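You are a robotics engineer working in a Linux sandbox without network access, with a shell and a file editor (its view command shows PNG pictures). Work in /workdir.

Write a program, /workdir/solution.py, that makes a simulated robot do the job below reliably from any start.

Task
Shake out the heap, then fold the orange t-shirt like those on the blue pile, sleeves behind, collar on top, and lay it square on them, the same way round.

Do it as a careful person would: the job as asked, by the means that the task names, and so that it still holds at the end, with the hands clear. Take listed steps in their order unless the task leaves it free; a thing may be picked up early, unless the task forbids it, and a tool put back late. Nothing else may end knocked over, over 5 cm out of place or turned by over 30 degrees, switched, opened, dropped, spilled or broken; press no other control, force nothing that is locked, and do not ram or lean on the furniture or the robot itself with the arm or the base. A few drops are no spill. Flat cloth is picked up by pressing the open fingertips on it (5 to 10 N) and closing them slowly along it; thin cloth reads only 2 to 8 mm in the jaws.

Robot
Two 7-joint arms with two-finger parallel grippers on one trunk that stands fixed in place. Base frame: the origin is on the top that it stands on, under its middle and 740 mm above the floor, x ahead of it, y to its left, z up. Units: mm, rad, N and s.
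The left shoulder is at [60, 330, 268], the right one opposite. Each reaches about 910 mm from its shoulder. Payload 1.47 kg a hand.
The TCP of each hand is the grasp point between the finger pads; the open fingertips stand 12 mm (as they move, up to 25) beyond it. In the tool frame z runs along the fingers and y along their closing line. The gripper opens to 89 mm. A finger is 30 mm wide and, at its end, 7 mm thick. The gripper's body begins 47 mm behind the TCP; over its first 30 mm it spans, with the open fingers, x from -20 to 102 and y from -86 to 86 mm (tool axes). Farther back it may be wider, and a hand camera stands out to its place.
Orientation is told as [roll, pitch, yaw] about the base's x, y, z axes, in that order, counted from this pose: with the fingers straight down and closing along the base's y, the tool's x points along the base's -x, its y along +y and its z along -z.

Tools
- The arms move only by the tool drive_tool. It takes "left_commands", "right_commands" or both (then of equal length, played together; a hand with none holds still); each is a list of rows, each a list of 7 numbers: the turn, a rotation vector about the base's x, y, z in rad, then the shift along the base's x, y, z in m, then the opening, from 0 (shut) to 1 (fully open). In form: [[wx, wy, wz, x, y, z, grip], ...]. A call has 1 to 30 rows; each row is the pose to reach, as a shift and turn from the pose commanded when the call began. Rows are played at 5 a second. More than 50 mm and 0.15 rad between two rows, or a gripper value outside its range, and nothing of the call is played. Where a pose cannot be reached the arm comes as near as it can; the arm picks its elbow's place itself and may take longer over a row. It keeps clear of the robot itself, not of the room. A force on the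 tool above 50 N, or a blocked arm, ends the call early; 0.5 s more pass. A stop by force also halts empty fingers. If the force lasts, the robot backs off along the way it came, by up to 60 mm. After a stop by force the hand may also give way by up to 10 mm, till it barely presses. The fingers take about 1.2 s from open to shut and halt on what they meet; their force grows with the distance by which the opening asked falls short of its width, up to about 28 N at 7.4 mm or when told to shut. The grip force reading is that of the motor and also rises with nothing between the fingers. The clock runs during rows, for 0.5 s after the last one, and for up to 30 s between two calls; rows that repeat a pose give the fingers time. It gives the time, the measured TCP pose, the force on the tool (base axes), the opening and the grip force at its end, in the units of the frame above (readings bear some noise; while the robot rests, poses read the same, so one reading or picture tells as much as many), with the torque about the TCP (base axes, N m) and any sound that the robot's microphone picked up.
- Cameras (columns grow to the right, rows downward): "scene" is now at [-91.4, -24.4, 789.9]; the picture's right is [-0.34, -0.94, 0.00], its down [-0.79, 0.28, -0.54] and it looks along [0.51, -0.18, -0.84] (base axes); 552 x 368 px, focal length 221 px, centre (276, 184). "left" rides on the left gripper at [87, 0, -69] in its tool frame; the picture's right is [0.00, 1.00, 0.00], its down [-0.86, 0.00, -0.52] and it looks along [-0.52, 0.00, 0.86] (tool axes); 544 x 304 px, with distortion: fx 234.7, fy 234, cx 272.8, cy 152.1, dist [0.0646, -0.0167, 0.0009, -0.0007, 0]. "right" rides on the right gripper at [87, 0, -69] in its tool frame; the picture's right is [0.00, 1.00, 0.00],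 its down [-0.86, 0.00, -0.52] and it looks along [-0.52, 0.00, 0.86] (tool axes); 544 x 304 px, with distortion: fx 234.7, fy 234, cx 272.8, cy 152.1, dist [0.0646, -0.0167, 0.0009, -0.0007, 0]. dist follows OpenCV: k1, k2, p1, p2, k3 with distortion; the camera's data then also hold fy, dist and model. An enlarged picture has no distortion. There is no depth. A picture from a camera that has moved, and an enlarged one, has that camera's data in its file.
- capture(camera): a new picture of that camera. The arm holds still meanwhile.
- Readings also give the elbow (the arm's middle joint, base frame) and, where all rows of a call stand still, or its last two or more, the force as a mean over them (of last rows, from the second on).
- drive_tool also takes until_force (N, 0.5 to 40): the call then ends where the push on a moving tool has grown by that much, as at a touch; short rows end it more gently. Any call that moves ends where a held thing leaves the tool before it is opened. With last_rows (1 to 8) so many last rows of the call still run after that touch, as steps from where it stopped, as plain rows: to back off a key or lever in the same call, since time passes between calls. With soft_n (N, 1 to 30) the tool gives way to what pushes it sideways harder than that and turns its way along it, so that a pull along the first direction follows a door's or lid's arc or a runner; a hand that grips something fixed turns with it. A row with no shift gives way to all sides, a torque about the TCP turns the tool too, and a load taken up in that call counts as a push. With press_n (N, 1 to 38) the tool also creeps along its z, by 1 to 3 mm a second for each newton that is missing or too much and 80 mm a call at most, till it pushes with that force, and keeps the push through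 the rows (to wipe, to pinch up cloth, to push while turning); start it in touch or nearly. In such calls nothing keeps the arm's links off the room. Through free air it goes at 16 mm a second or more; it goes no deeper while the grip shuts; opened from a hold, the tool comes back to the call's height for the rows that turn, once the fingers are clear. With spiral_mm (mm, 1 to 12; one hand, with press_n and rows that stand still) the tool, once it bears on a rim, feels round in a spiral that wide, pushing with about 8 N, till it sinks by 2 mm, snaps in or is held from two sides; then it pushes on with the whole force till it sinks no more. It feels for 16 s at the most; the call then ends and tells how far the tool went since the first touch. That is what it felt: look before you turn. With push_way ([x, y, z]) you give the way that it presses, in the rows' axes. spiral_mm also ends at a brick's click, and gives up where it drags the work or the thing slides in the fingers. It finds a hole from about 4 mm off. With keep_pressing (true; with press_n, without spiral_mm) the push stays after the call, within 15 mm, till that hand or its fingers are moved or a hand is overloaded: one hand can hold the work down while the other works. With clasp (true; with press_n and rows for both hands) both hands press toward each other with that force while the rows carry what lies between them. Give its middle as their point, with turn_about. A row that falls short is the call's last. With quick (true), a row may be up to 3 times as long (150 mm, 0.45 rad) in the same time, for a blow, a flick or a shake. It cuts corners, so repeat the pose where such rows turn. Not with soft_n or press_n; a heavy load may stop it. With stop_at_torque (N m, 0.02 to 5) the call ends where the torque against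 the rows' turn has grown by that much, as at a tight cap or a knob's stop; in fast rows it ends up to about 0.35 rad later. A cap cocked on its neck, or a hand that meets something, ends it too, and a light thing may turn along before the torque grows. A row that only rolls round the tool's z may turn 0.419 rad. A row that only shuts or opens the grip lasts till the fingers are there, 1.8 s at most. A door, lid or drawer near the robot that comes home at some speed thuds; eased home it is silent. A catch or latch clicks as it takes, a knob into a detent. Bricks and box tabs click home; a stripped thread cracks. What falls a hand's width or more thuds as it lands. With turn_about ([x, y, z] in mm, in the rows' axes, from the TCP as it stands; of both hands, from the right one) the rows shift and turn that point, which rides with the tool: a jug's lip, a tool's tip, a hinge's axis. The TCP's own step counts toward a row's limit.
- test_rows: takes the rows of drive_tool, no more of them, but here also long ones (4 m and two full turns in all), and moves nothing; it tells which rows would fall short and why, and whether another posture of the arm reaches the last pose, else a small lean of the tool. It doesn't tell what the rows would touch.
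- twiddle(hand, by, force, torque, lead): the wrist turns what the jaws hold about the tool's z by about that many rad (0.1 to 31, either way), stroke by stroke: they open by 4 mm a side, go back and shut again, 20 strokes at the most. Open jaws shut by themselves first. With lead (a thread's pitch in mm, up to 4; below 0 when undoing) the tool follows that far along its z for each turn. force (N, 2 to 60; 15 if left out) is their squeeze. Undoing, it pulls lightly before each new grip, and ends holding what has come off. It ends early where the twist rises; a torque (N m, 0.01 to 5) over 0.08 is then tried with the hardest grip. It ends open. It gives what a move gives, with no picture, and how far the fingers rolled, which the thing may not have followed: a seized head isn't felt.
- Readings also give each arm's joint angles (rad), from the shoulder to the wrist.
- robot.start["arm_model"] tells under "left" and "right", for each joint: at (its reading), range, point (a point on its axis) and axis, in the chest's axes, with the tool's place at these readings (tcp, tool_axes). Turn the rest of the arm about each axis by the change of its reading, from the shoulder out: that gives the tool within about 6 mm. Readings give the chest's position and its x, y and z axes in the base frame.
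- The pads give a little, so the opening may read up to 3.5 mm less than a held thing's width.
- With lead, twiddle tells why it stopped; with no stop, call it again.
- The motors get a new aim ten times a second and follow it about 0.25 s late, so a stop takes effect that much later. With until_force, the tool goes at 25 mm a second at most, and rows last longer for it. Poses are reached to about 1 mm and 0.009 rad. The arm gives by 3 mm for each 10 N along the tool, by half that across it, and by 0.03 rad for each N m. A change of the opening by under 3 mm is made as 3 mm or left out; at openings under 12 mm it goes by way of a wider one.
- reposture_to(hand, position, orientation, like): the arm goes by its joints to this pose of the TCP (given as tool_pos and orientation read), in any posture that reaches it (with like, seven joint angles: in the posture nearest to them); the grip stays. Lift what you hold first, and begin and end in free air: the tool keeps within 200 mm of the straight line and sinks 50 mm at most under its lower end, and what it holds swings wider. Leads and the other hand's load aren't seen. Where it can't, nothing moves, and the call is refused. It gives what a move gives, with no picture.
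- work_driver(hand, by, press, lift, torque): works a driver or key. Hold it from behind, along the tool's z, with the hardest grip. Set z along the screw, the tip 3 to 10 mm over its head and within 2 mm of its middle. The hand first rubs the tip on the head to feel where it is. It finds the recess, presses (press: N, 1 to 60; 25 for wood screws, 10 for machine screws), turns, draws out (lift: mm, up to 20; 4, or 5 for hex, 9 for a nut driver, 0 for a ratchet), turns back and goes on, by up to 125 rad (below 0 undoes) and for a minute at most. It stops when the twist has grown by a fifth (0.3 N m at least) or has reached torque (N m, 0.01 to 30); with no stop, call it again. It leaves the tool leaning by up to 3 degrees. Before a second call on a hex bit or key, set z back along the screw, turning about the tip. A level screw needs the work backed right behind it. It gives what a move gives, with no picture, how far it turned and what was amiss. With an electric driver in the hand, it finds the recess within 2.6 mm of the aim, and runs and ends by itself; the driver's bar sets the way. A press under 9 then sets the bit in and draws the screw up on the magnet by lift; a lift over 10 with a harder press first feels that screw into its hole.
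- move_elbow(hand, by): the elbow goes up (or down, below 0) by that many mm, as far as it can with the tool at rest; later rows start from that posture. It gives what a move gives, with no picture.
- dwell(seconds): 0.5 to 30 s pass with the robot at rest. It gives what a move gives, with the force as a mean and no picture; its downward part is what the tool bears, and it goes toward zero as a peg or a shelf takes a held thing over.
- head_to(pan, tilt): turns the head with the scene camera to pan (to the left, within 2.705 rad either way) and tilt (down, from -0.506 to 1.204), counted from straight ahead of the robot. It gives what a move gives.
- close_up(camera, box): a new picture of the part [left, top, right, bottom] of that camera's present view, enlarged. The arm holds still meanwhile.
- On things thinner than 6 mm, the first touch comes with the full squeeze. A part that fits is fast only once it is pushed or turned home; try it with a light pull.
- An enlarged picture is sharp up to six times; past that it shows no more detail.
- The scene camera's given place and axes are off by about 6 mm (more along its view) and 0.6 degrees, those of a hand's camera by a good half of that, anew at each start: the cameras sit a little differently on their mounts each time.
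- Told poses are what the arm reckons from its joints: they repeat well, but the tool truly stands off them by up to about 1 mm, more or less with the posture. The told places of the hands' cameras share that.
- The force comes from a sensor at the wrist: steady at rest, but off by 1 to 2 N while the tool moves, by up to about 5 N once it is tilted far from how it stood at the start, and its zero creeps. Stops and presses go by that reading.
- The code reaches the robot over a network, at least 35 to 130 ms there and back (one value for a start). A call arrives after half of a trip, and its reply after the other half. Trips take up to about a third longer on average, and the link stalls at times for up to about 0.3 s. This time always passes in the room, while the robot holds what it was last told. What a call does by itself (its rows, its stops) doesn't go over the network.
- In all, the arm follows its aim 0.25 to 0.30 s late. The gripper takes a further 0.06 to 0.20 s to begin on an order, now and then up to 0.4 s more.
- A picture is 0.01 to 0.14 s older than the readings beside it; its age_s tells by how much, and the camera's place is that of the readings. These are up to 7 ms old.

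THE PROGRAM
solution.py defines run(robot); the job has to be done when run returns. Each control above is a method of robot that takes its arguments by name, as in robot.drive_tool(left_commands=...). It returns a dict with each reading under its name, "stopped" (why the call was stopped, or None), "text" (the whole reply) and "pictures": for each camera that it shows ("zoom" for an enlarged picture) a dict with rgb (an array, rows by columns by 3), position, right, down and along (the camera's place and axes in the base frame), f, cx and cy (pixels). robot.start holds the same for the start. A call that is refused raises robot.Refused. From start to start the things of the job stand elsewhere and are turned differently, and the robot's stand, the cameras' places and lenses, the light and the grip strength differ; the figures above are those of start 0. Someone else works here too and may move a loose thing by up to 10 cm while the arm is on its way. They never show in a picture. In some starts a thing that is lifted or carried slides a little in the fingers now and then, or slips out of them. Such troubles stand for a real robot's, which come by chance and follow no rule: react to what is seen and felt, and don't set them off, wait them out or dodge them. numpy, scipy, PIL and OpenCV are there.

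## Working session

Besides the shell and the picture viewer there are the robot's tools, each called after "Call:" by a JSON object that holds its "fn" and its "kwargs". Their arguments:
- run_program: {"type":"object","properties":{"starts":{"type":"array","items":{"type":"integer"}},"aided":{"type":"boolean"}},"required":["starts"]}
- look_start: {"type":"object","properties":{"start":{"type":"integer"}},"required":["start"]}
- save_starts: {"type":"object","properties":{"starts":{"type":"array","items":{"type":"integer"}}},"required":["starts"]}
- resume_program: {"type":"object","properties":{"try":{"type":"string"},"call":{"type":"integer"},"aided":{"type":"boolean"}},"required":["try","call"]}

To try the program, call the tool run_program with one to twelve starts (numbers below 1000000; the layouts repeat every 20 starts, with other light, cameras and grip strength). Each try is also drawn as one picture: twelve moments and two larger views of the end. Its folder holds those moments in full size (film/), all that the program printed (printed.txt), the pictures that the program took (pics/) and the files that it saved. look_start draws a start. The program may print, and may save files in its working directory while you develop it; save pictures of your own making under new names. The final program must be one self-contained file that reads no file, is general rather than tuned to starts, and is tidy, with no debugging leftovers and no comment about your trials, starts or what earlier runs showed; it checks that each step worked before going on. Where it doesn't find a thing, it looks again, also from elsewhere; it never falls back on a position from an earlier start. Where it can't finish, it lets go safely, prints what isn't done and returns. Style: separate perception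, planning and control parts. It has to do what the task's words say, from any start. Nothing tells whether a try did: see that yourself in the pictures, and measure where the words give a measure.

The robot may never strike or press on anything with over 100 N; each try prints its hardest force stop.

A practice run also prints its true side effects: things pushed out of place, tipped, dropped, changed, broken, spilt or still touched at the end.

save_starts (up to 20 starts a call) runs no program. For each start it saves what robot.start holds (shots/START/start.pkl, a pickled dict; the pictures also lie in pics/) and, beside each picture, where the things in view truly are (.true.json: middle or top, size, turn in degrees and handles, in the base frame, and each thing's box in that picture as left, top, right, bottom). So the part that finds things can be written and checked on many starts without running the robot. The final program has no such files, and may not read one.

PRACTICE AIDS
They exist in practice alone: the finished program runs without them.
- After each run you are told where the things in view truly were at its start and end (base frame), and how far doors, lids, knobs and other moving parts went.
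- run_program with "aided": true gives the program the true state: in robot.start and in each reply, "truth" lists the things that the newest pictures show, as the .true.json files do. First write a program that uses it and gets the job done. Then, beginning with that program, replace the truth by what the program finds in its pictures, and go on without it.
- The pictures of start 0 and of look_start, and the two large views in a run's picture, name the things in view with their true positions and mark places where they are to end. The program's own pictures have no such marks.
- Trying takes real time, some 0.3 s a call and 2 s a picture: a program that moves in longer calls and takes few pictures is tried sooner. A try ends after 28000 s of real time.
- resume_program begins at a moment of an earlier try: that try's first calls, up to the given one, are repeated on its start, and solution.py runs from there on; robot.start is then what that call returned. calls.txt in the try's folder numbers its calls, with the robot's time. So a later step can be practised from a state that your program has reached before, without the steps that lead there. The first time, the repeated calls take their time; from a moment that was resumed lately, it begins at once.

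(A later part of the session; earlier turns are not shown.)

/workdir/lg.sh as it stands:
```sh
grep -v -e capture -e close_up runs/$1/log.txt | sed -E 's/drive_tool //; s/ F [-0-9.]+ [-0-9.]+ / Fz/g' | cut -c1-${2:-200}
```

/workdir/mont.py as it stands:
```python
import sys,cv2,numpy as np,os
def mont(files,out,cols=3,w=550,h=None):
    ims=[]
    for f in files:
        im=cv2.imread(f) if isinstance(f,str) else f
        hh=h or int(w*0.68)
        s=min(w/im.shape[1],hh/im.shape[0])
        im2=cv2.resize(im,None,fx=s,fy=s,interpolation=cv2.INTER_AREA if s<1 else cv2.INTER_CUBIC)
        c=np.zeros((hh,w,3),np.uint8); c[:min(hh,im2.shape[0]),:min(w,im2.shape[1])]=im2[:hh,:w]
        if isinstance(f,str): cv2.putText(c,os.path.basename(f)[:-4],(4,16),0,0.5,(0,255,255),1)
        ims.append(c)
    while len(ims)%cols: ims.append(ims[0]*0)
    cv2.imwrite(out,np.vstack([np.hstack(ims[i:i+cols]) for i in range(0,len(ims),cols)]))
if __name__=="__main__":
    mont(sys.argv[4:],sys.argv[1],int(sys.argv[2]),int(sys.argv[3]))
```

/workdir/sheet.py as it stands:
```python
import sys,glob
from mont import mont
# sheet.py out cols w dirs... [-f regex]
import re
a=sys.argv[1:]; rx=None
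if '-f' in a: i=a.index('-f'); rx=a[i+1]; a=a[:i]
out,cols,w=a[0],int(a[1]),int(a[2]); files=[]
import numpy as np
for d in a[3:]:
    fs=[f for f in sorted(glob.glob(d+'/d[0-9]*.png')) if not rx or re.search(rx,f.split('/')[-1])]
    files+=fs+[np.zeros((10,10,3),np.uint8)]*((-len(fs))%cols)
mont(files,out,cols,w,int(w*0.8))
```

View /workdir/s1.png

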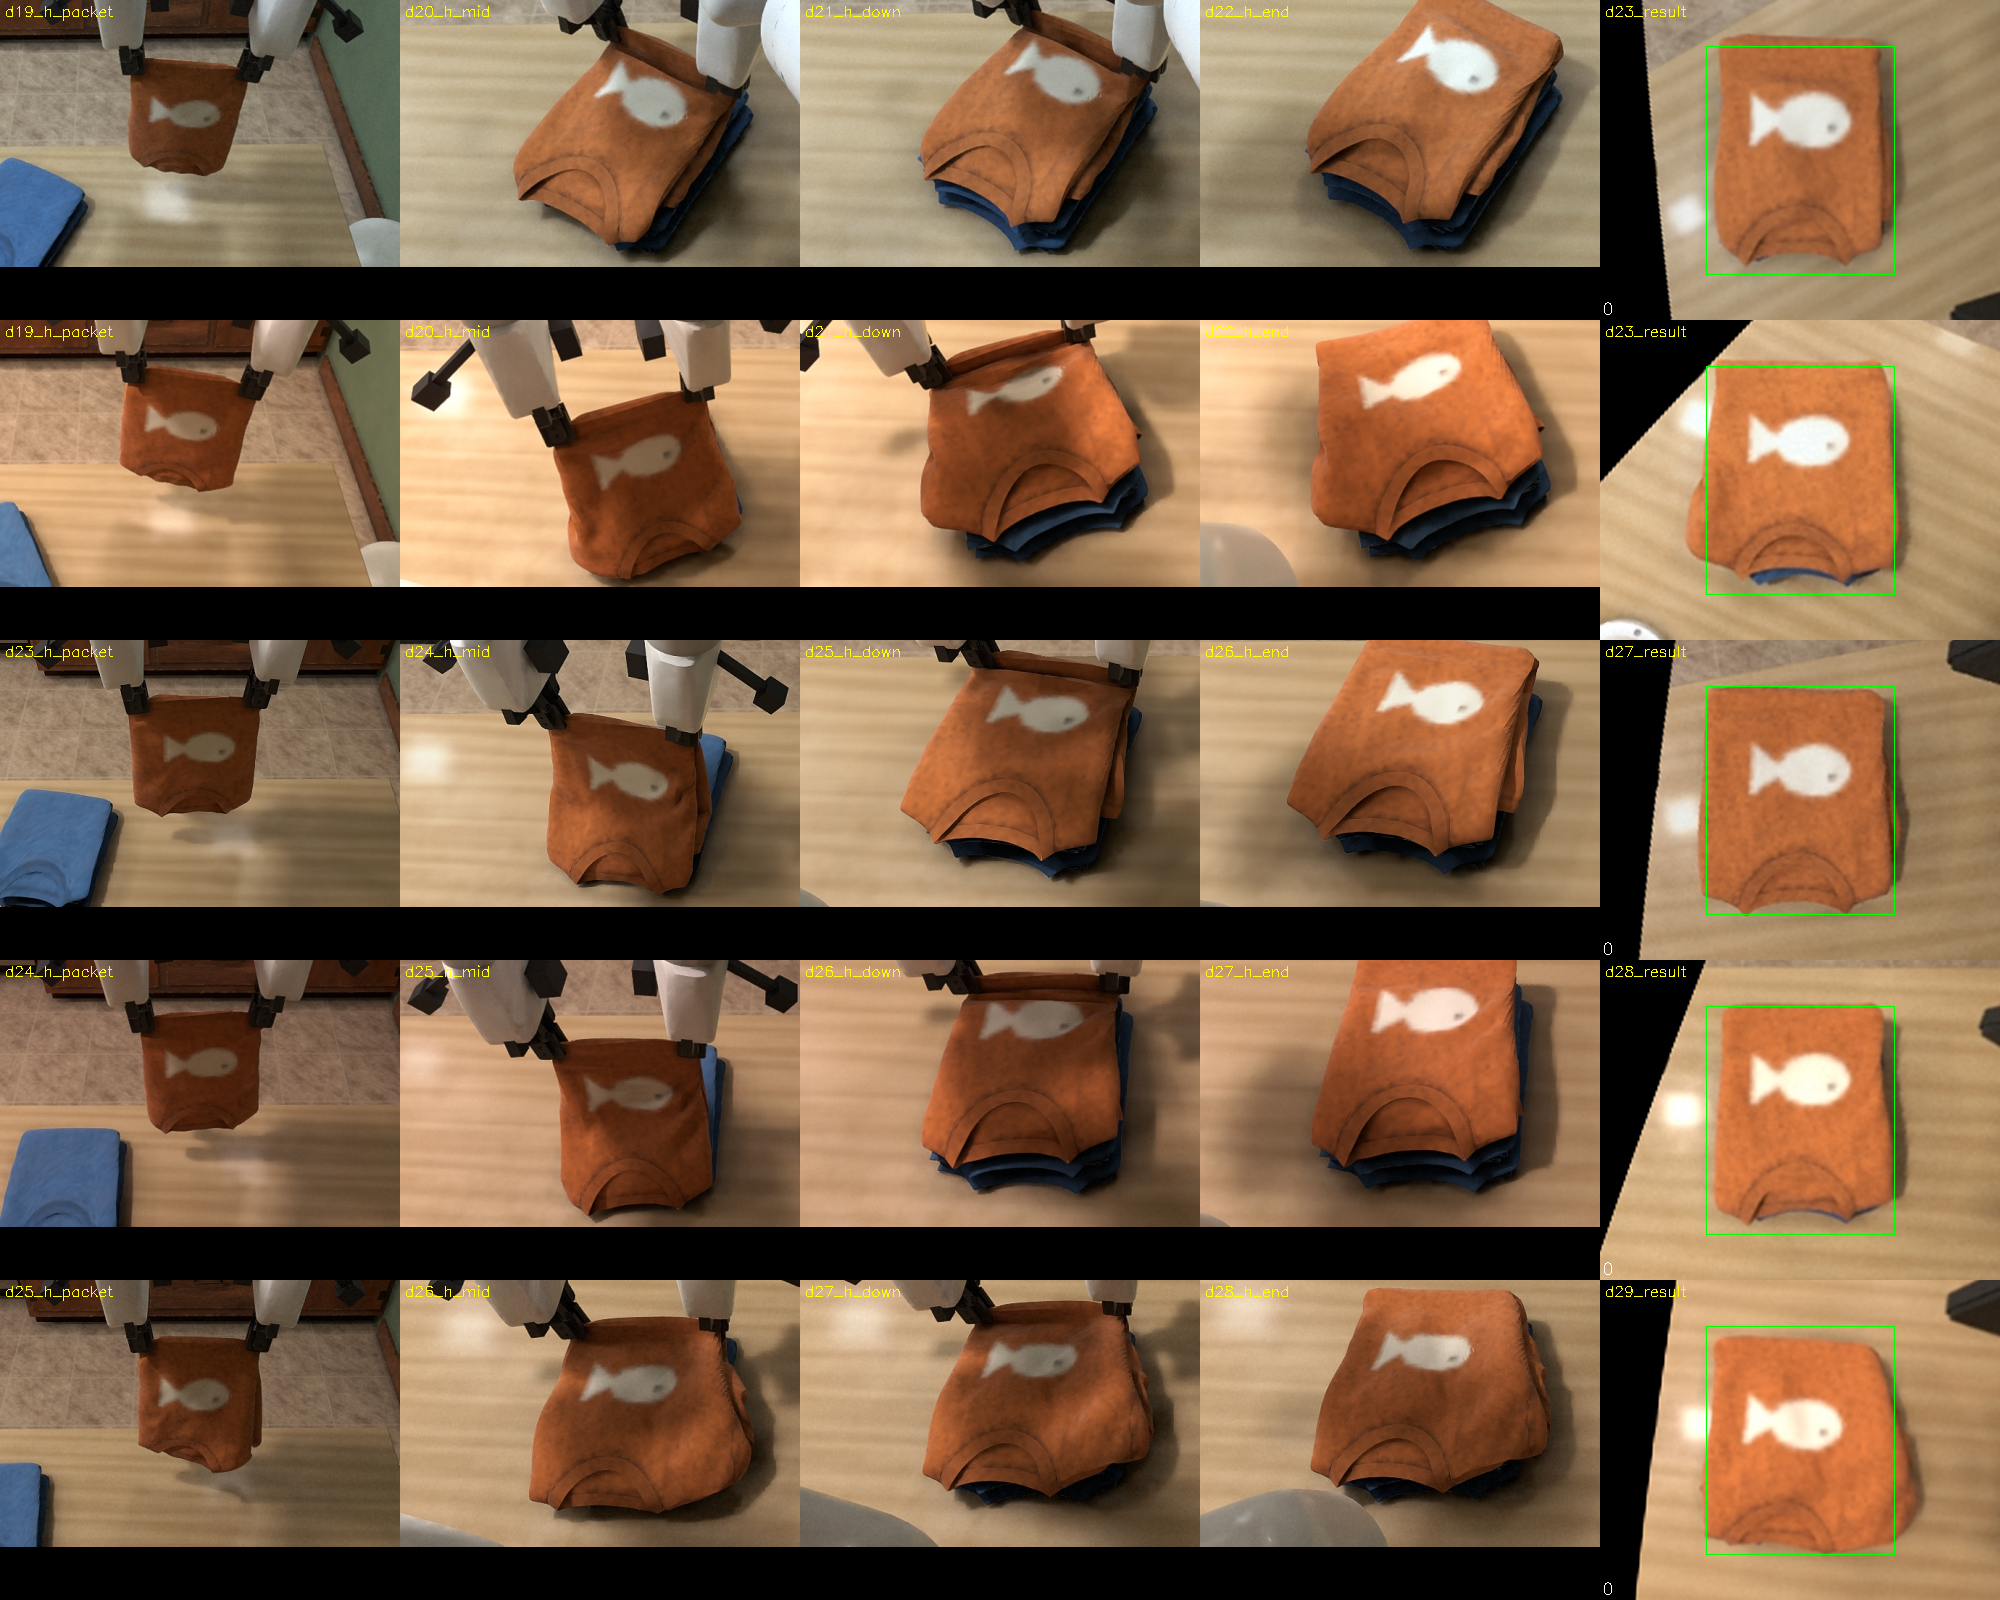

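```bash
cd /workdir && python3 sheet.py s1.png 5 400 runs/021_start252 runs/021_start273 runs/021_start287 runs/021_start309 runs/021_start322 -f 'detail|half|stack|profile' ; python3 sheet.py s2.png 6 330 runs/021_start341 -f '.' ; sh lg.sh 021_start341 150 | head -120
```

```text
wall 00:18:44 {'bias': 0.4, 'inset': 5, 'open': 36, 'low': 18, 'sweep': 25, 'taut': 4, 'brush': 22, 'short': 0.3, 'shoulder': 152, 'redo': 0, 'steps':
[1] reposture_to t=1.8 real=2  |l 389 -44 317 Fz0.0 w88.9 q 0.8 0.1 0.1 1.7 -0.0 1.4 -2.3 |r 380 -480 300 Fz0.4 w88.9 q -0.4 -0.4 0.0 2.2 0.0 1.3 1.6
[2] reposture_to t=4.8 real=5  |l 381 480 300 Fz-0.2 w88.9 q -0.4 -0.4 -0.0 2.2 -0.0 1.3 -1.6 |r 380 -480 300 Fz0.5 w88.9 q -0.4 -0.4 0.0 2.2 0.0 1.3 
[3] t=6.6 real=2  |l 379 480 300 Fz0.0 w88.9 q -0.4 -0.4 -0.0 2.3 -0.0 1.3 -1.6 |r 380 -481 300 Fz0.1 w88.9 q -0.4 -0.4 0.0 2.2 0.0 1.3 1.6
[4] head_to t=7.9 real=2  |l 379 480 300 Fz-0.1 w88.9 q -0.4 -0.4 -0.0 2.3 -0.0 1.3 -1.6 |r 380 -481 300 Fz0.2 w88.9 q -0.4 -0.4 0.0 2.2 0.0 1.3 1.6
[8] reposture_to t=10.2 real=3  |l 332 196 322 Fz-0.3 w88.9 q 0.4 -0.5 -0.0 2.2 0.1 1.5 -1.6 |r 380 -480 300 Fz0.2 w88.9 q -0.4 -0.4 0.0 2.2 0.0 1.3 1
[9] t=11.6 real=1  |l 333 197 322 Fz-0.4 w88.9 q 0.4 -0.5 -0.0 2.2 0.1 1.5 -1.6 |r 380 -480 300 Fz0.1 w88.9 q -0.4 -0.4 0.0 2.2 0.0 1.3 1.6
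[11] reposture_to t=13.1 real=2  |l 361 279 305 Fz-0.6 w88.9 q -0.1 -0.5 -0.0 2.3 0.3 1.5 -2.1 |r 380 -480 300 Fz0.2 w88.9 q -0.4 -0.4 0.0 2.2 0.0 1.3
[12] t=14.6 real=1  |l 361 278 303 Fz-0.9 w88.9 q -0.1 -0.5 -0.0 2.3 0.3 1.5 -2.1 |r 380 -480 300 Fz0.1 w88.9 q -0.4 -0.4 0.0 2.2 0.0 1.3 1.6
[14] reposture_to t=20.1 real=5  |l 322 173 305 Fz0.2 w88.9 q 0.7 -0.5 0.1 2.3 -0.3 1.5 2.0 |r 380 -480 300 Fz0.1 w88.9 q -0.4 -0.4 0.0 2.2 0.0 1.3 1.
[15] t=21.5 real=2  |l 322 173 304 Fz0.4 w88.9 q 0.7 -0.5 0.1 2.3 -0.3 1.5 2.0 |r 380 -480 300 Fz0.1 w88.9 q -0.4 -0.4 0.0 2.2 0.0 1.3 1.6
  pile [355. 226.] 76 184 219 42
[17] reposture_to t=24.1 real=3  |l 380 480 300 Fz0.3 w88.9 q -0.4 -0.4 0.0 2.2 0.0 1.3 0.8 |r 380 -480 300 Fz0.1 w88.9 q -0.4 -0.4 0.0 2.2 0.0 1.3 1.
[18] t=25.1 real=1  |l 380 480 300 Fz0.3 w88.9 q -0.4 -0.4 0.0 2.2 -0.0 1.3 0.8 |r 380 -480 300 Fz0.1 w88.9 q -0.4 -0.4 0.0 2.2 0.0 1.3 1.6
  beside 0.0
  SHOW 1 spread 0.340 0.525 [ 331. -184.   20.    0.  400.] [324.  -1. -22.  90.  -1.] print 0.0
  TRUTH spread [[471, -115, 1], [399, -124, 1], [343, -21, 1], [447, -196, 1]] neck [308.0, -97.0, 5.0] open 0.2 top 111.0 {}
  PILE [354.0, 228.0, 31.0] 77.0
[22] reposture_to t=28.8 real=4  |l 380 480 300 Fz0.3 w88.9 q -0.4 -0.4 0.0 2.2 -0.0 1.3 0.8 |r 335 -70 334 Fz1.0 w88.9 q 0.8 -0.3 0.2 2.0 -0.3 1.5 1.
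[23] t=30.2 real=1  |l 380 480 300 Fz0.3 w88.9 q -0.4 -0.4 0.0 2.2 -0.0 1.3 0.8 |r 335 -71 334 Fz0.9 w88.9 q 0.8 -0.3 0.2 2.0 -0.3 1.5 1.9
  SHOW 2 tips  print 0.0
  REFUSED left [344.5 -20.2 182.    1.6   0.   -0.   88.8] it found no way there; nothing moved
[25] reposture_to t=32.0 real=2  |l 381 480 300 Fz0.4 w88.9 q -0.4 -0.4 0.0 2.2 -0.0 1.3 0.8 |r 461 -202 182 Fz0.1 w88.9 q 0.3 -0.1 0.0 2.3 0.0 1.0 1.
[26] t=34.2 real=3  |l 342 -22 182 Fz-0.3 w55.0 q 0.4 -0.0 0.5 2.2 0.0 0.9 -0.7 |r 460 -202 182 Fz0.3 w55.4 q 0.3 -0.1 0.0 2.3 0.0 1.0 1.3
[27] t=35.4 real=2  |l 344 -20 122 Fz0.1 w55.0 q 0.4 0.1 0.5 2.3 -0.0 0.8 -0.6 |r 461 -202 122 Fz0.0 w55.4 q 0.3 -0.0 0.0 2.4 0.0 0.8 1.3
  shift left [-4. -2.] 0.015
  shift right [-0. -4.] 0.021
[30] t=37.1 real=9  |l 342 -25 30 Fz0.1 w55.0 q 0.5 0.3 0.4 2.3 -0.2 0.5 -0.4 |r 458 -204 29 Fz0.2 w55.4 q 0.3 0.2 0.0 2.4 0.0 0.5 1.3
[31] t=41.8 real=71  |l 343 -27 26 Fz6.7 w4.3 q 0.5 0.3 0.4 2.3 -0.3 0.5 -0.4 |r 461 -202 28 Fz6.5 w4.7 q 0.3 0.2 0.0 2.4 0.1 0.5 1.3
[32] t=44.8 real=58  |l 377 7 477 Fz-0.5 w4.3 q 0.4 0.0 0.4 1.3 -0.0 1.8 -1.3 |r 377 -206 477 Fz-0.1 w4.3 q 0.2 -0.3 0.1 1.6 0.1 1.8 2.0
[33] t=46.6 real=31  |l 378 7 478 Fz-0.7 w4.3 q 0.4 0.0 0.4 1.3 -0.0 1.8 -1.3 |r 377 -206 478 Fz-0.3 w4.3 q 0.2 -0.3 0.1 1.6 0.1 1.8 2.0
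[34] t=52.3 real=114 stopped in row 4 (right hand): the force on the tool changed by as much as was asked; the commanded pose now l |l 378 125 477 Fz0
[35] t=53.3 real=17  |l 381 121 480 Fz-0.4 w4.3 q 0.3 -0.2 0.2 1.5 0.1 1.8 -1.6 |r 380 -322 480 Fz-0.4 w4.3 q 0.1 -0.4 -0.1 1.7 -0.0 1.9 1.7
[36] t=54.7 real=30  |l 381 121 482 Fz-0.1 w4.3 q 0.3 -0.2 0.2 1.5 0.1 1.8 -1.6 |r 380 -321 481 Fz-0.5 w4.3 q 0.1 -0.4 -0.1 1.7 -0.0 1.9 1.7
[37] t=57.3 real=57  |l 211 70 430 Fz-0.1 w4.3 q 0.4 -0.6 0.4 1.9 0.2 1.8 -1.3 |r 222 -374 427 Fz-1.4 w4.3 q 0.1 -0.5 -0.2 1.9 -0.0 2.3 1.5
[38] t=59.9 real=35  |l 493 71 105 Fz0.2 w4.3 q 0.2 0.3 0.3 2.1 -0.1 0.8 -1.5 |r 492 -371 105 Fz0.1 w4.3 q 0.1 0.1 -0.2 2.3 0.1 0.8 1.5
[39] t=62.2 real=21  |l 514 71 205 Fz-0.5 w44.5 q 0.2 0.2 0.3 1.9 -0.1 1.1 -1.6 |r 514 -371 205 Fz-0.1 w44.1 q 0.1 -0.0 -0.2 2.1 0.0 1.1 1.5
[40] reposture_to t=64.5 real=3  |l 515 71 205 Fz-0.2 w44.5 q 0.2 0.2 0.3 1.9 -0.1 1.1 -1.6 |r 381 -480 300 Fz0.0 w44.1 q -0.4 -0.4 0.0 2.2 0.0 1.3 1.
[41] reposture_to t=66.1 real=2  |l 380 481 300 Fz-0.1 w44.5 q -0.4 -0.4 -0.0 2.2 -0.0 1.3 -1.6 |r 381 -479 300 Fz0.0 w44.1 q -0.4 -0.4 0.0 2.2 0.0 1.
[42] t=67.9 real=3  |l 381 480 300 Fz-0.3 w44.5 q -0.4 -0.4 -0.0 2.2 -0.0 1.3 -1.6 |r 379 -481 300 Fz-0.1 w44.1 q -0.5 -0.4 0.0 2.2 0.0 1.3 1.2
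  beside 0.0
  SHOW 3 spread 0.747 0.838 [ 313. -162.    7.    0.  400.] [ 310. -160.    8.   -3.    8.] print 2228.0
  TRUTH spread [[342, -298, 8], [321, 4, 4], [498, 96, 11], [503, -334, 19]] neck [451.0, -129.0, 6.0] open 0.5 top 50.0 {}
  PILE [354.0, 228.0, 31.0] 77.0
[46] reposture_to t=71.4 real=4  |l 381 480 300 Fz-0.4 w44.5 q -0.4 -0.4 -0.0 2.2 -0.0 1.3 -1.6 |r 385 -93 334 Fz1.1 w44.1 q 0.5 -0.2 0.3 2.0 -0.3 1.5
[47] t=73.6 real=2  |l 381 480 300 Fz-0.4 w44.5 q -0.4 -0.4 -0.0 2.2 -0.0 1.3 -1.6 |r 383 -92 335 Fz0.9 w88.9 q 0.5 -0.2 0.3 2.0 -0.3 1.5 1.9
  SHOW 4 tips  print 2228.0
  REFUSED left [ 330.  -151.   182.     3.2    0.    -0.    44. ] it found no way there; nothing moved
[49] reposture_to t=78.9 real=6  |l 381 480 300 Fz-0.3 w44.5 q -0.4 -0.4 -0.0 2.2 -0.0 1.3 -1.6 |r 503 -333 182 Fz0.0 w88.9 q 0.2 -0.0 -0.2 2.2 -0.0 1
[50] t=81.6 real=4  |l 329 -151 122 Fz0.1 w55.4 q 0.3 0.5 0.9 1.8 -0.5 1.0 1.4 |r 502 -333 122 Fz0.1 w55.0 q 0.2 0.1 -0.2 2.3 0.0 0.8 -1.9
  shift left [12. -0.] 0.003
  shift right [4. 2.] 0.041
  edges (582.0, -426.0) [ 2.832e+00 -2.100e-01 -1.800e-01  3.000e-03 -6.000e-03 -2.000e-03]
[53] t=83.4 real=6  |l 342 -151 30 Fz0.2 w55.4 q 0.4 0.7 0.7 1.8 -0.6 0.8 1.5 |r 506 -331 30 Fz0.0 w55.0 q 0.2 0.3 -0.2 2.3 0.1 0.5 -1.9
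[54] t=92.0 real=78  |l 342 -153 28 Fz6.2 w3.9 q 0.4 0.7 0.7 1.8 -0.6 0.8 1.5 |r 506 -331 25 Fz8.2 w3.9 q 0.2 0.3 -0.1 2.3 0.1 0.5 -1.9
[55] t=95.1 real=35  |l 379 23 477 Fz-0.1 w3.9 q -0.2 0.0 1.0 1.3 -0.0 1.8 0.1 |r 380 -221 480 Fz0.1 w3.9 q 0.2 -0.3 0.1 1.6 0.0 1.8 -0.8
[56] t=96.8 real=17  |l 379 22 477 Fz-0.9 w3.9 q -0.2 0.0 1.0 1.3 -0.0 1.8 0.1 |r 380 -221 480 Fz-0.7 w3.9 q 0.2 -0.3 0.1 1.6 0.0 1.8 -0.8
[57] t=100.8 real=38 stopped in row 3 (left hand): the force on the tool changed by as much as was asked; the commanded pose now li |l 379 97 477 Fz0.
[58] t=101.7 real=8  |l 381 93 480 Fz-0.2 w3.9 q -0.3 -0.2 0.8 1.4 0.2 1.8 -0.2 |r 381 -293 480 Fz-0.4 w3.9 q 0.2 -0.4 -0.0 1.7 -0.0 1.8 -1.0
[59] t=103.1 real=16  |l 381 93 480 Fz-0.9 w3.9 q -0.3 -0.2 0.8 1.5 0.1 1.8 -0.2 |r 381 -293 480 Fz-0.8 w3.9 q 0.2 -0.4 -0.0 1.7 -0.0 1.8 -1.0
[60] t=105.7 real=24  |l 210 43 431 Fz-0.3 w3.9 q -0.1 -0.7 0.7 1.9 0.5 1.9 -0.1 |r 224 -344 427 Fz-1.5 w3.9 q 0.1 -0.5 -0.2 1.9 -0.0 2.3 -1.1
[61] t=108.6 real=31  |l 502 42 106 Fz0.5 w3.9 q -0.3 0.5 0.9 1.9 -0.6 0.9 0.3 |r 503 -343 105 Fz0.2 w3.9 q 0.2 0.1 -0.2 2.3 0.0 0.7 -1.2
[62] t=110.8 real=18  |l 523 43 205 Fz-0.5 w43.7 q -0.3 0.5 1.0 1.8 -0.4 1.2 0.2 |r 525 -343 206 Fz0.5 w43.7 q 0.2 0.0 -0.2 2.1 0.0 1.0 -1.1
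[63] reposture_to t=113.1 real=3  |l 524 43 205 Fz-0.3 w43.7 q -0.3 0.5 1.0 1.7 -0.4 1.2 0.2 |r 380 -480 300 Fz0.0 w43.7 q -0.4 -0.4 -0.0 2.2 -0.0 1.3
[64] reposture_to t=115.3 real=3  |l 380 480 300 Fz0.1 w43.7 q -0.4 -0.4 -0.0 2.2 -0.0 1.3 -1.1 |r 381 -479 300 Fz0.0 w43.7 q -0.4 -0.4 -0.0 2.2 -0.0 
[65] t=117.1 real=2  |l 380 479 300 Fz0.0 w43.7 q -0.4 -0.4 -0.0 2.2 -0.0 1.3 -1.1 |r 380 -481 300 Fz0.1 w43.7 q -0.4 -0.4 -0.0 2.2 -0.0 1.3 -1.6
  beside 0.0
  SHOW 5 spread 0.866 0.869 [397. -35. -20.   0. 400.] [398. -36. -22.  36.  45.] print 804.0
  TRUTH spread [[441, -24, 15], [500, 95, 9], [311, -148, 1], [498, -292, 6]] neck [530.0, -190.0, 1.0] open 0.46 top 49.0 {}
  PILE [354.0, 228.0, 31.0] 77.0
  SHOW 6 hem  print 804.0
[69] reposture_to t=120.2 real=3  |l 380 479 300 Fz-0.1 w43.7 q -0.4 -0.4 -0.0 2.2 -0.0 1.3 -1.1 |r 322 -139 122 Fz0.1 w43.7 q 0.7 -0.3 -0.1 2.7 -0.0 
[70] reposture_to t=123.8 real=4  |l 488 72 122 Fz-0.3 w43.7 q 0.7 0.2 -0.1 2.1 0.1 0.8 1.4 |r 323 -139 122 Fz0.1 w43.7 q 0.7 -0.3 -0.1 2.7 -0.0 0.8 -
[71] t=125.5 real=2  |l 488 73 122 Fz-0.1 w43.7 q 0.7 0.2 -0.2 2.1 0.0 0.8 1.4 |r 322 -139 122 Fz0.3 w43.7 q 0.7 -0.3 -0.1 2.7 -0.0 0.8 -0.2
  shift left [-4. -0.] 0.015
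  shift right [ 4. -2.] 0.022
  edges (582.0, -426.0) [ 3.756e+00 -4.280e-01 -1.135e+00  0.000e+00 -5.000e-03  2.000e-03]
[74] t=127.2 real=5  |l 485 73 30 Fz0.7 w43.7 q 0.7 0.4 -0.1 2.1 0.1 0.6 1.4 |r 326 -141 30 Fz0.4 w43.7 q 0.7 -0.0 -0.1 2.8 -0.0 0.4 -0.3
[75] t=131.2 real=33  |l 487 71 29 Fz7.5 w4.3 q 0.7 0.4 -0.1 2.1 0.1 0.6 1.4 |r 328 -141 27 Fz7.1 w3.9 q 0.7 -0.0 -0.1 2.8 -0.0 0.4 -0.3
[76] t=134.0 real=25  |l 377 27 476 Fz-0.6 w3.9 q 0.8 0.0 -0.0 1.3 0.0 1.8 2.3 |r 378 -225 479 Fz-0.4 w3.5 q 0.7 -0.4 -0.3 1.7 -0.1 1.8 -1.1
[77] t=135.4 real=7  |l 378 44 477 Fz-0.3 w3.9 q 0.7 -0.0 -0.0 1.3 0.0 1.8 2.3 |r 378 -243 480 Fz0.0 w3.5 q 0.7 -0.4 -0.3 1.7 -0.1 1.9 -1.1
[78] t=136.2 real=5  |l 378 40 477 Fz-0.4 w3.9 q 0.8 -0.0 -0.0 1.3 0.0 1.8 2.3 |r 378 -239 479 Fz-0.3 w3.5 q 0.7 -0.4 -0.3 1.7 -0.1 1.9 -1.1
[79] t=138.4 real=15  |l 378 41 478 Fz-0.5 w3.9 q 0.7 -0.0 0.0 1.3 0.0 1.8 2.3 |r 378 -239 479 Fz-0.2 w3.5 q 0.7 -0.4 -0.3 1.7 -0.1 1.9 -1.1
[80] t=141.4 real=19  |l 596 -14 465 Fz-0.6 w3.9 q 0.7 0.3 -0.1 1.1 0.1 1.3 2.1 |r 602 -299 469 Fz0.2 w3.5 q 0.5 0.3 -0.6 1.0 0.2 1.7 -1.6
[81] t=145.1 real=32  |l 202 -19 62 Fz-0.5 w3.9 q 1.0 0.0 0.2 2.6 0.0 0.6 2.7 |r 211 -298 63 Fz-0.2 w3.5 q 0.6 -0.5 -0.5 3.0 -0.3 1.0 -1.1
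[82] t=147.3 real=13  |l 180 -19 162 Fz-0.1 w43.7 q 1.0 -0.3 0.2 2.5 0.1 0.9 2.7 |r 195 -296 159 Fz-0.7 w44.5 q 0.7 -0.5 -0.4 2.7 -0.1 1.6 -1.1
[83] reposture_to t=149.3 real=4  |l 180 -19 162 Fz0.0 w43.7 q 1.0 -0.3 0.2 2.5 0.1 0.9 2.7 |r 380 -480 300 Fz0.2 w44.5 q -0.4 -0.4 -0.0 2.2 -0.0 1.3 
[84] reposture_to t=152.1 real=4  |l 380 480 301 Fz0.1 w43.7 q -0.4 -0.4 0.0 2.2 -0.0 1.3 1.1 |r 380 -480 300 Fz0.2 w44.5 q -0.4 -0.4 -0.0 2.2 -0.0 1.
[85] t=153.2 real=1  |l 380 480 299 Fz0.0 w43.7 q -0.4 -0.4 0.0 2.2 -0.0 1.3 1.1 |r 379 -480 300 Fz0.2 w44.5 q -0.4 -0.4 -0.0 2.3 -0.0 1.3 -1.6
  beside 0.0
  SHOW 7 spread 0.833 0.937 [289.  61. -73.   0. 400.] [292.  74. -74. 166. 158.] print 2840.0
  TRUTH spread [[378, 21, 2], [163, 10, 5], [180, -323, 6], [601, -174, -1]] neck [415.0, -335.0, 2.0] open 0.83 top 34.0 {}
  PILE [354.0, 228.0, 31.0] 77.0
  SHOW 8 side  print 2840.0
[89] reposture_to t=156.7 real=4  |l 438 -8 122 Fz-0.6 w43.7 q 1.1 0.3 -0.3 2.0 0.1 0.9 -0.6 |r 379 -480 300 Fz0.1 w44.5 q -0.4 -0.4 -0.0 2.3 -0.0 1.3
[90] reposture_to t=160.8 real=4  |l 437 -9 122 Fz-0.2 w43.7 q 1.0 0.3 -0.3 2.0 0.1 0.8 -0.6 |r 539 -251 122 Fz0.2 w44.5 q 0.5 0.2 -0.3 2.1 0.1 0.8 1.
[91] t=162.4 real=2  |l 437 -9 122 Fz0.1 w43.7 q 1.0 0.3 -0.3 2.0 0.1 0.8 -0.7 |r 539 -251 122 Fz0.3 w44.5 q 0.5 0.2 -0.3 2.1 0.1 0.8 1.4
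  shift left [ 2. -2.] 0.007
  shift right [4. 2.] 0.015
  edges (582.0, -426.0) [ 3.839 -0.71  -1.883 -0.    -0.006  0.004]
[94] t=164.8 real=7  |l 439 -10 30 Fz0.1 w41.0 q 1.0 0.5 -0.3 2.1 0.2 0.6 -0.7 |r 543 -248 30 Fz0.2 w44.5 q 0.4 0.4 -0.3 2.2 0.2 0.6 1.3
[95] t=172.8 real=67  |l 440 -13 28 Fz7.8 w4.3 q 1.0 0.5 -0.3 2.1 0.2 0.6 -0.7 |r 545 -248 28 Fz7.0 w4.3 q 0.4 0.4 -0.3 2.2 0.2 0.6 1.3
[96] t=176.0 real=32  |l 379 24 477 Fz-0.3 w4.3 q 1.0 0.0 -0.2 1.3 -0.0 1.8 -0.9 |r 378 -222 477 Fz-0.1 w3.9 q 0.5 -0.4 -0.1 1.7 -0.0 1.8 2.1
[97] t=177.3 real=18  |l 379 41 477 Fz-0.4 w4.3 q 1.0 -0.0 -0.2 1.3 -0.0 1.8 -1.0 |r 378 -240 478 Fz-0.1 w3.9 q 0.5 -0.4 -0.2 1.7 -0.1 1.8 2.1
[98] t=178.1 real=6  |l 379 38 478 Fz-0.5 w4.3 q 1.0 -0.0 -0.2 1.3 -0.0 1.8 -1.0 |r 378 -236 477 Fz-0.1 w3.9 q 0.5 -0.4 -0.2 1.7 -0.1 1.8 2.1
[99] t=180.3 real=18  |l 380 38 476 Fz-0.3 w4.3 q 0.9 -0.0 -0.2 1.3 -0.0 1.8 -1.0 |r 378 -236 477 Fz-0.2 w3.9 q 0.5 -0.4 -0.2 1.7 -0.0 1.8 2.1
[100] t=184.1 real=36  |l 159 -22 422 Fz-0.8 w4.3 q 1.1 -0.3 0.2 1.8 0.0 1.7 -0.5 |r 175 -291 415 Fz-1.1 w3.9 q 0.5 -0.5 -0.1 2.0 0.0 2.4 2.1
[101] t=187.6 real=36  |l 530 -22 30 Fz1.2 w4.3 q 0.8 0.7 -0.1 1.7 0.1 0.8 -1.1 |r 529 -296 30 Fz1.8 w3.9 q 0.4 0.4 -0.3 2.2 0.2 0.6 1.6
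[102] t=189.8 real=14  |l 551 -21 129 Fz-0.4 w44.1 q 0.8 0.6 -0.2 1.6 0.1 1.0 -1.1 |r 549 -296 129 Fz-0.5 w43.7 q 0.4 0.2 -0.4 2.1 0.1 0.9 1.7
[103] reposture_to t=191.6 real=2  |l 551 -22 129 Fz0.0 w44.1 q 0.8 0.6 -0.2 1.6 0.1 1.0 -1.1 |r 380 -480 300 Fz0.6 w43.7 q -0.5 -0.4 0.0 2.2 0.0 1.3 
[104] reposture_to t=193.9 real=2  |l 380 480 300 Fz0.1 w44.1 q -0.4 -0.4 -0.0 2.2 -0.0 1.3 -1.6 |r 380 -480 300 Fz0.4 w43.7 q -0.5 -0.4 0.0 2.2 0.0 1
[105] t=194.9 real=2  |l 380 480 301 Fz-0.2 w44.1 q -0.4 -0.4 -0.0 2.2 -0.0 1.3 -1.6 |r 380 -480 300 Fz0.4 w43.7 q -0.5 -0.4 0.0 2.2 0.0 1.3 1.3
  beside 0.0
  SHOW 9 spread 0.818 0.902 [ 433.   62. -100.    0.  400.] [406.  86. -92. 181. 174.] print 2924.0
  TRUTH spread [[501, 34, 2], [316, 40, 2], [159, -241, 14], [475, -255, 5]] neck [400.0, -345.0, 2.0] open 0.8 top 29.0 {}
  PILE [354.0, 228.0, 31.0] 77.0
  SHOW 10 side  print 2924.0
[109] reposture_to t=198.4 real=3  |l 535 -7 122 Fz-0.2 w44.1 q 0.6 0.5 0.0 1.7 -0.0 1.0 -1.0 |r 380 -480 300 Fz0.3 w43.7 q -0.5 -0.4 0.0 2.3 0.0 1.3 
[110] reposture_to t=202.2 real=4  |l 535 -7 123 Fz-0.1 w44.1 q 0.6 0.5 0.0 1.7 -0.0 1.0 -1.0 |r 539 -302 122 Fz0.4 w43.7 q -0.3 0.2 0.4 2.2 -0.1 0.8 
[111] t=204.6 real=2  |l 535 -8 122 Fz0.0 w41.0 q 0.6 0.5 0.0 1.7 -0.0 1.0 -1.0 |r 539 -302 122 Fz0.2 w43.7 q -0.3 0.2 0.4 2.2 -0.1 0.8 -1.4
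```

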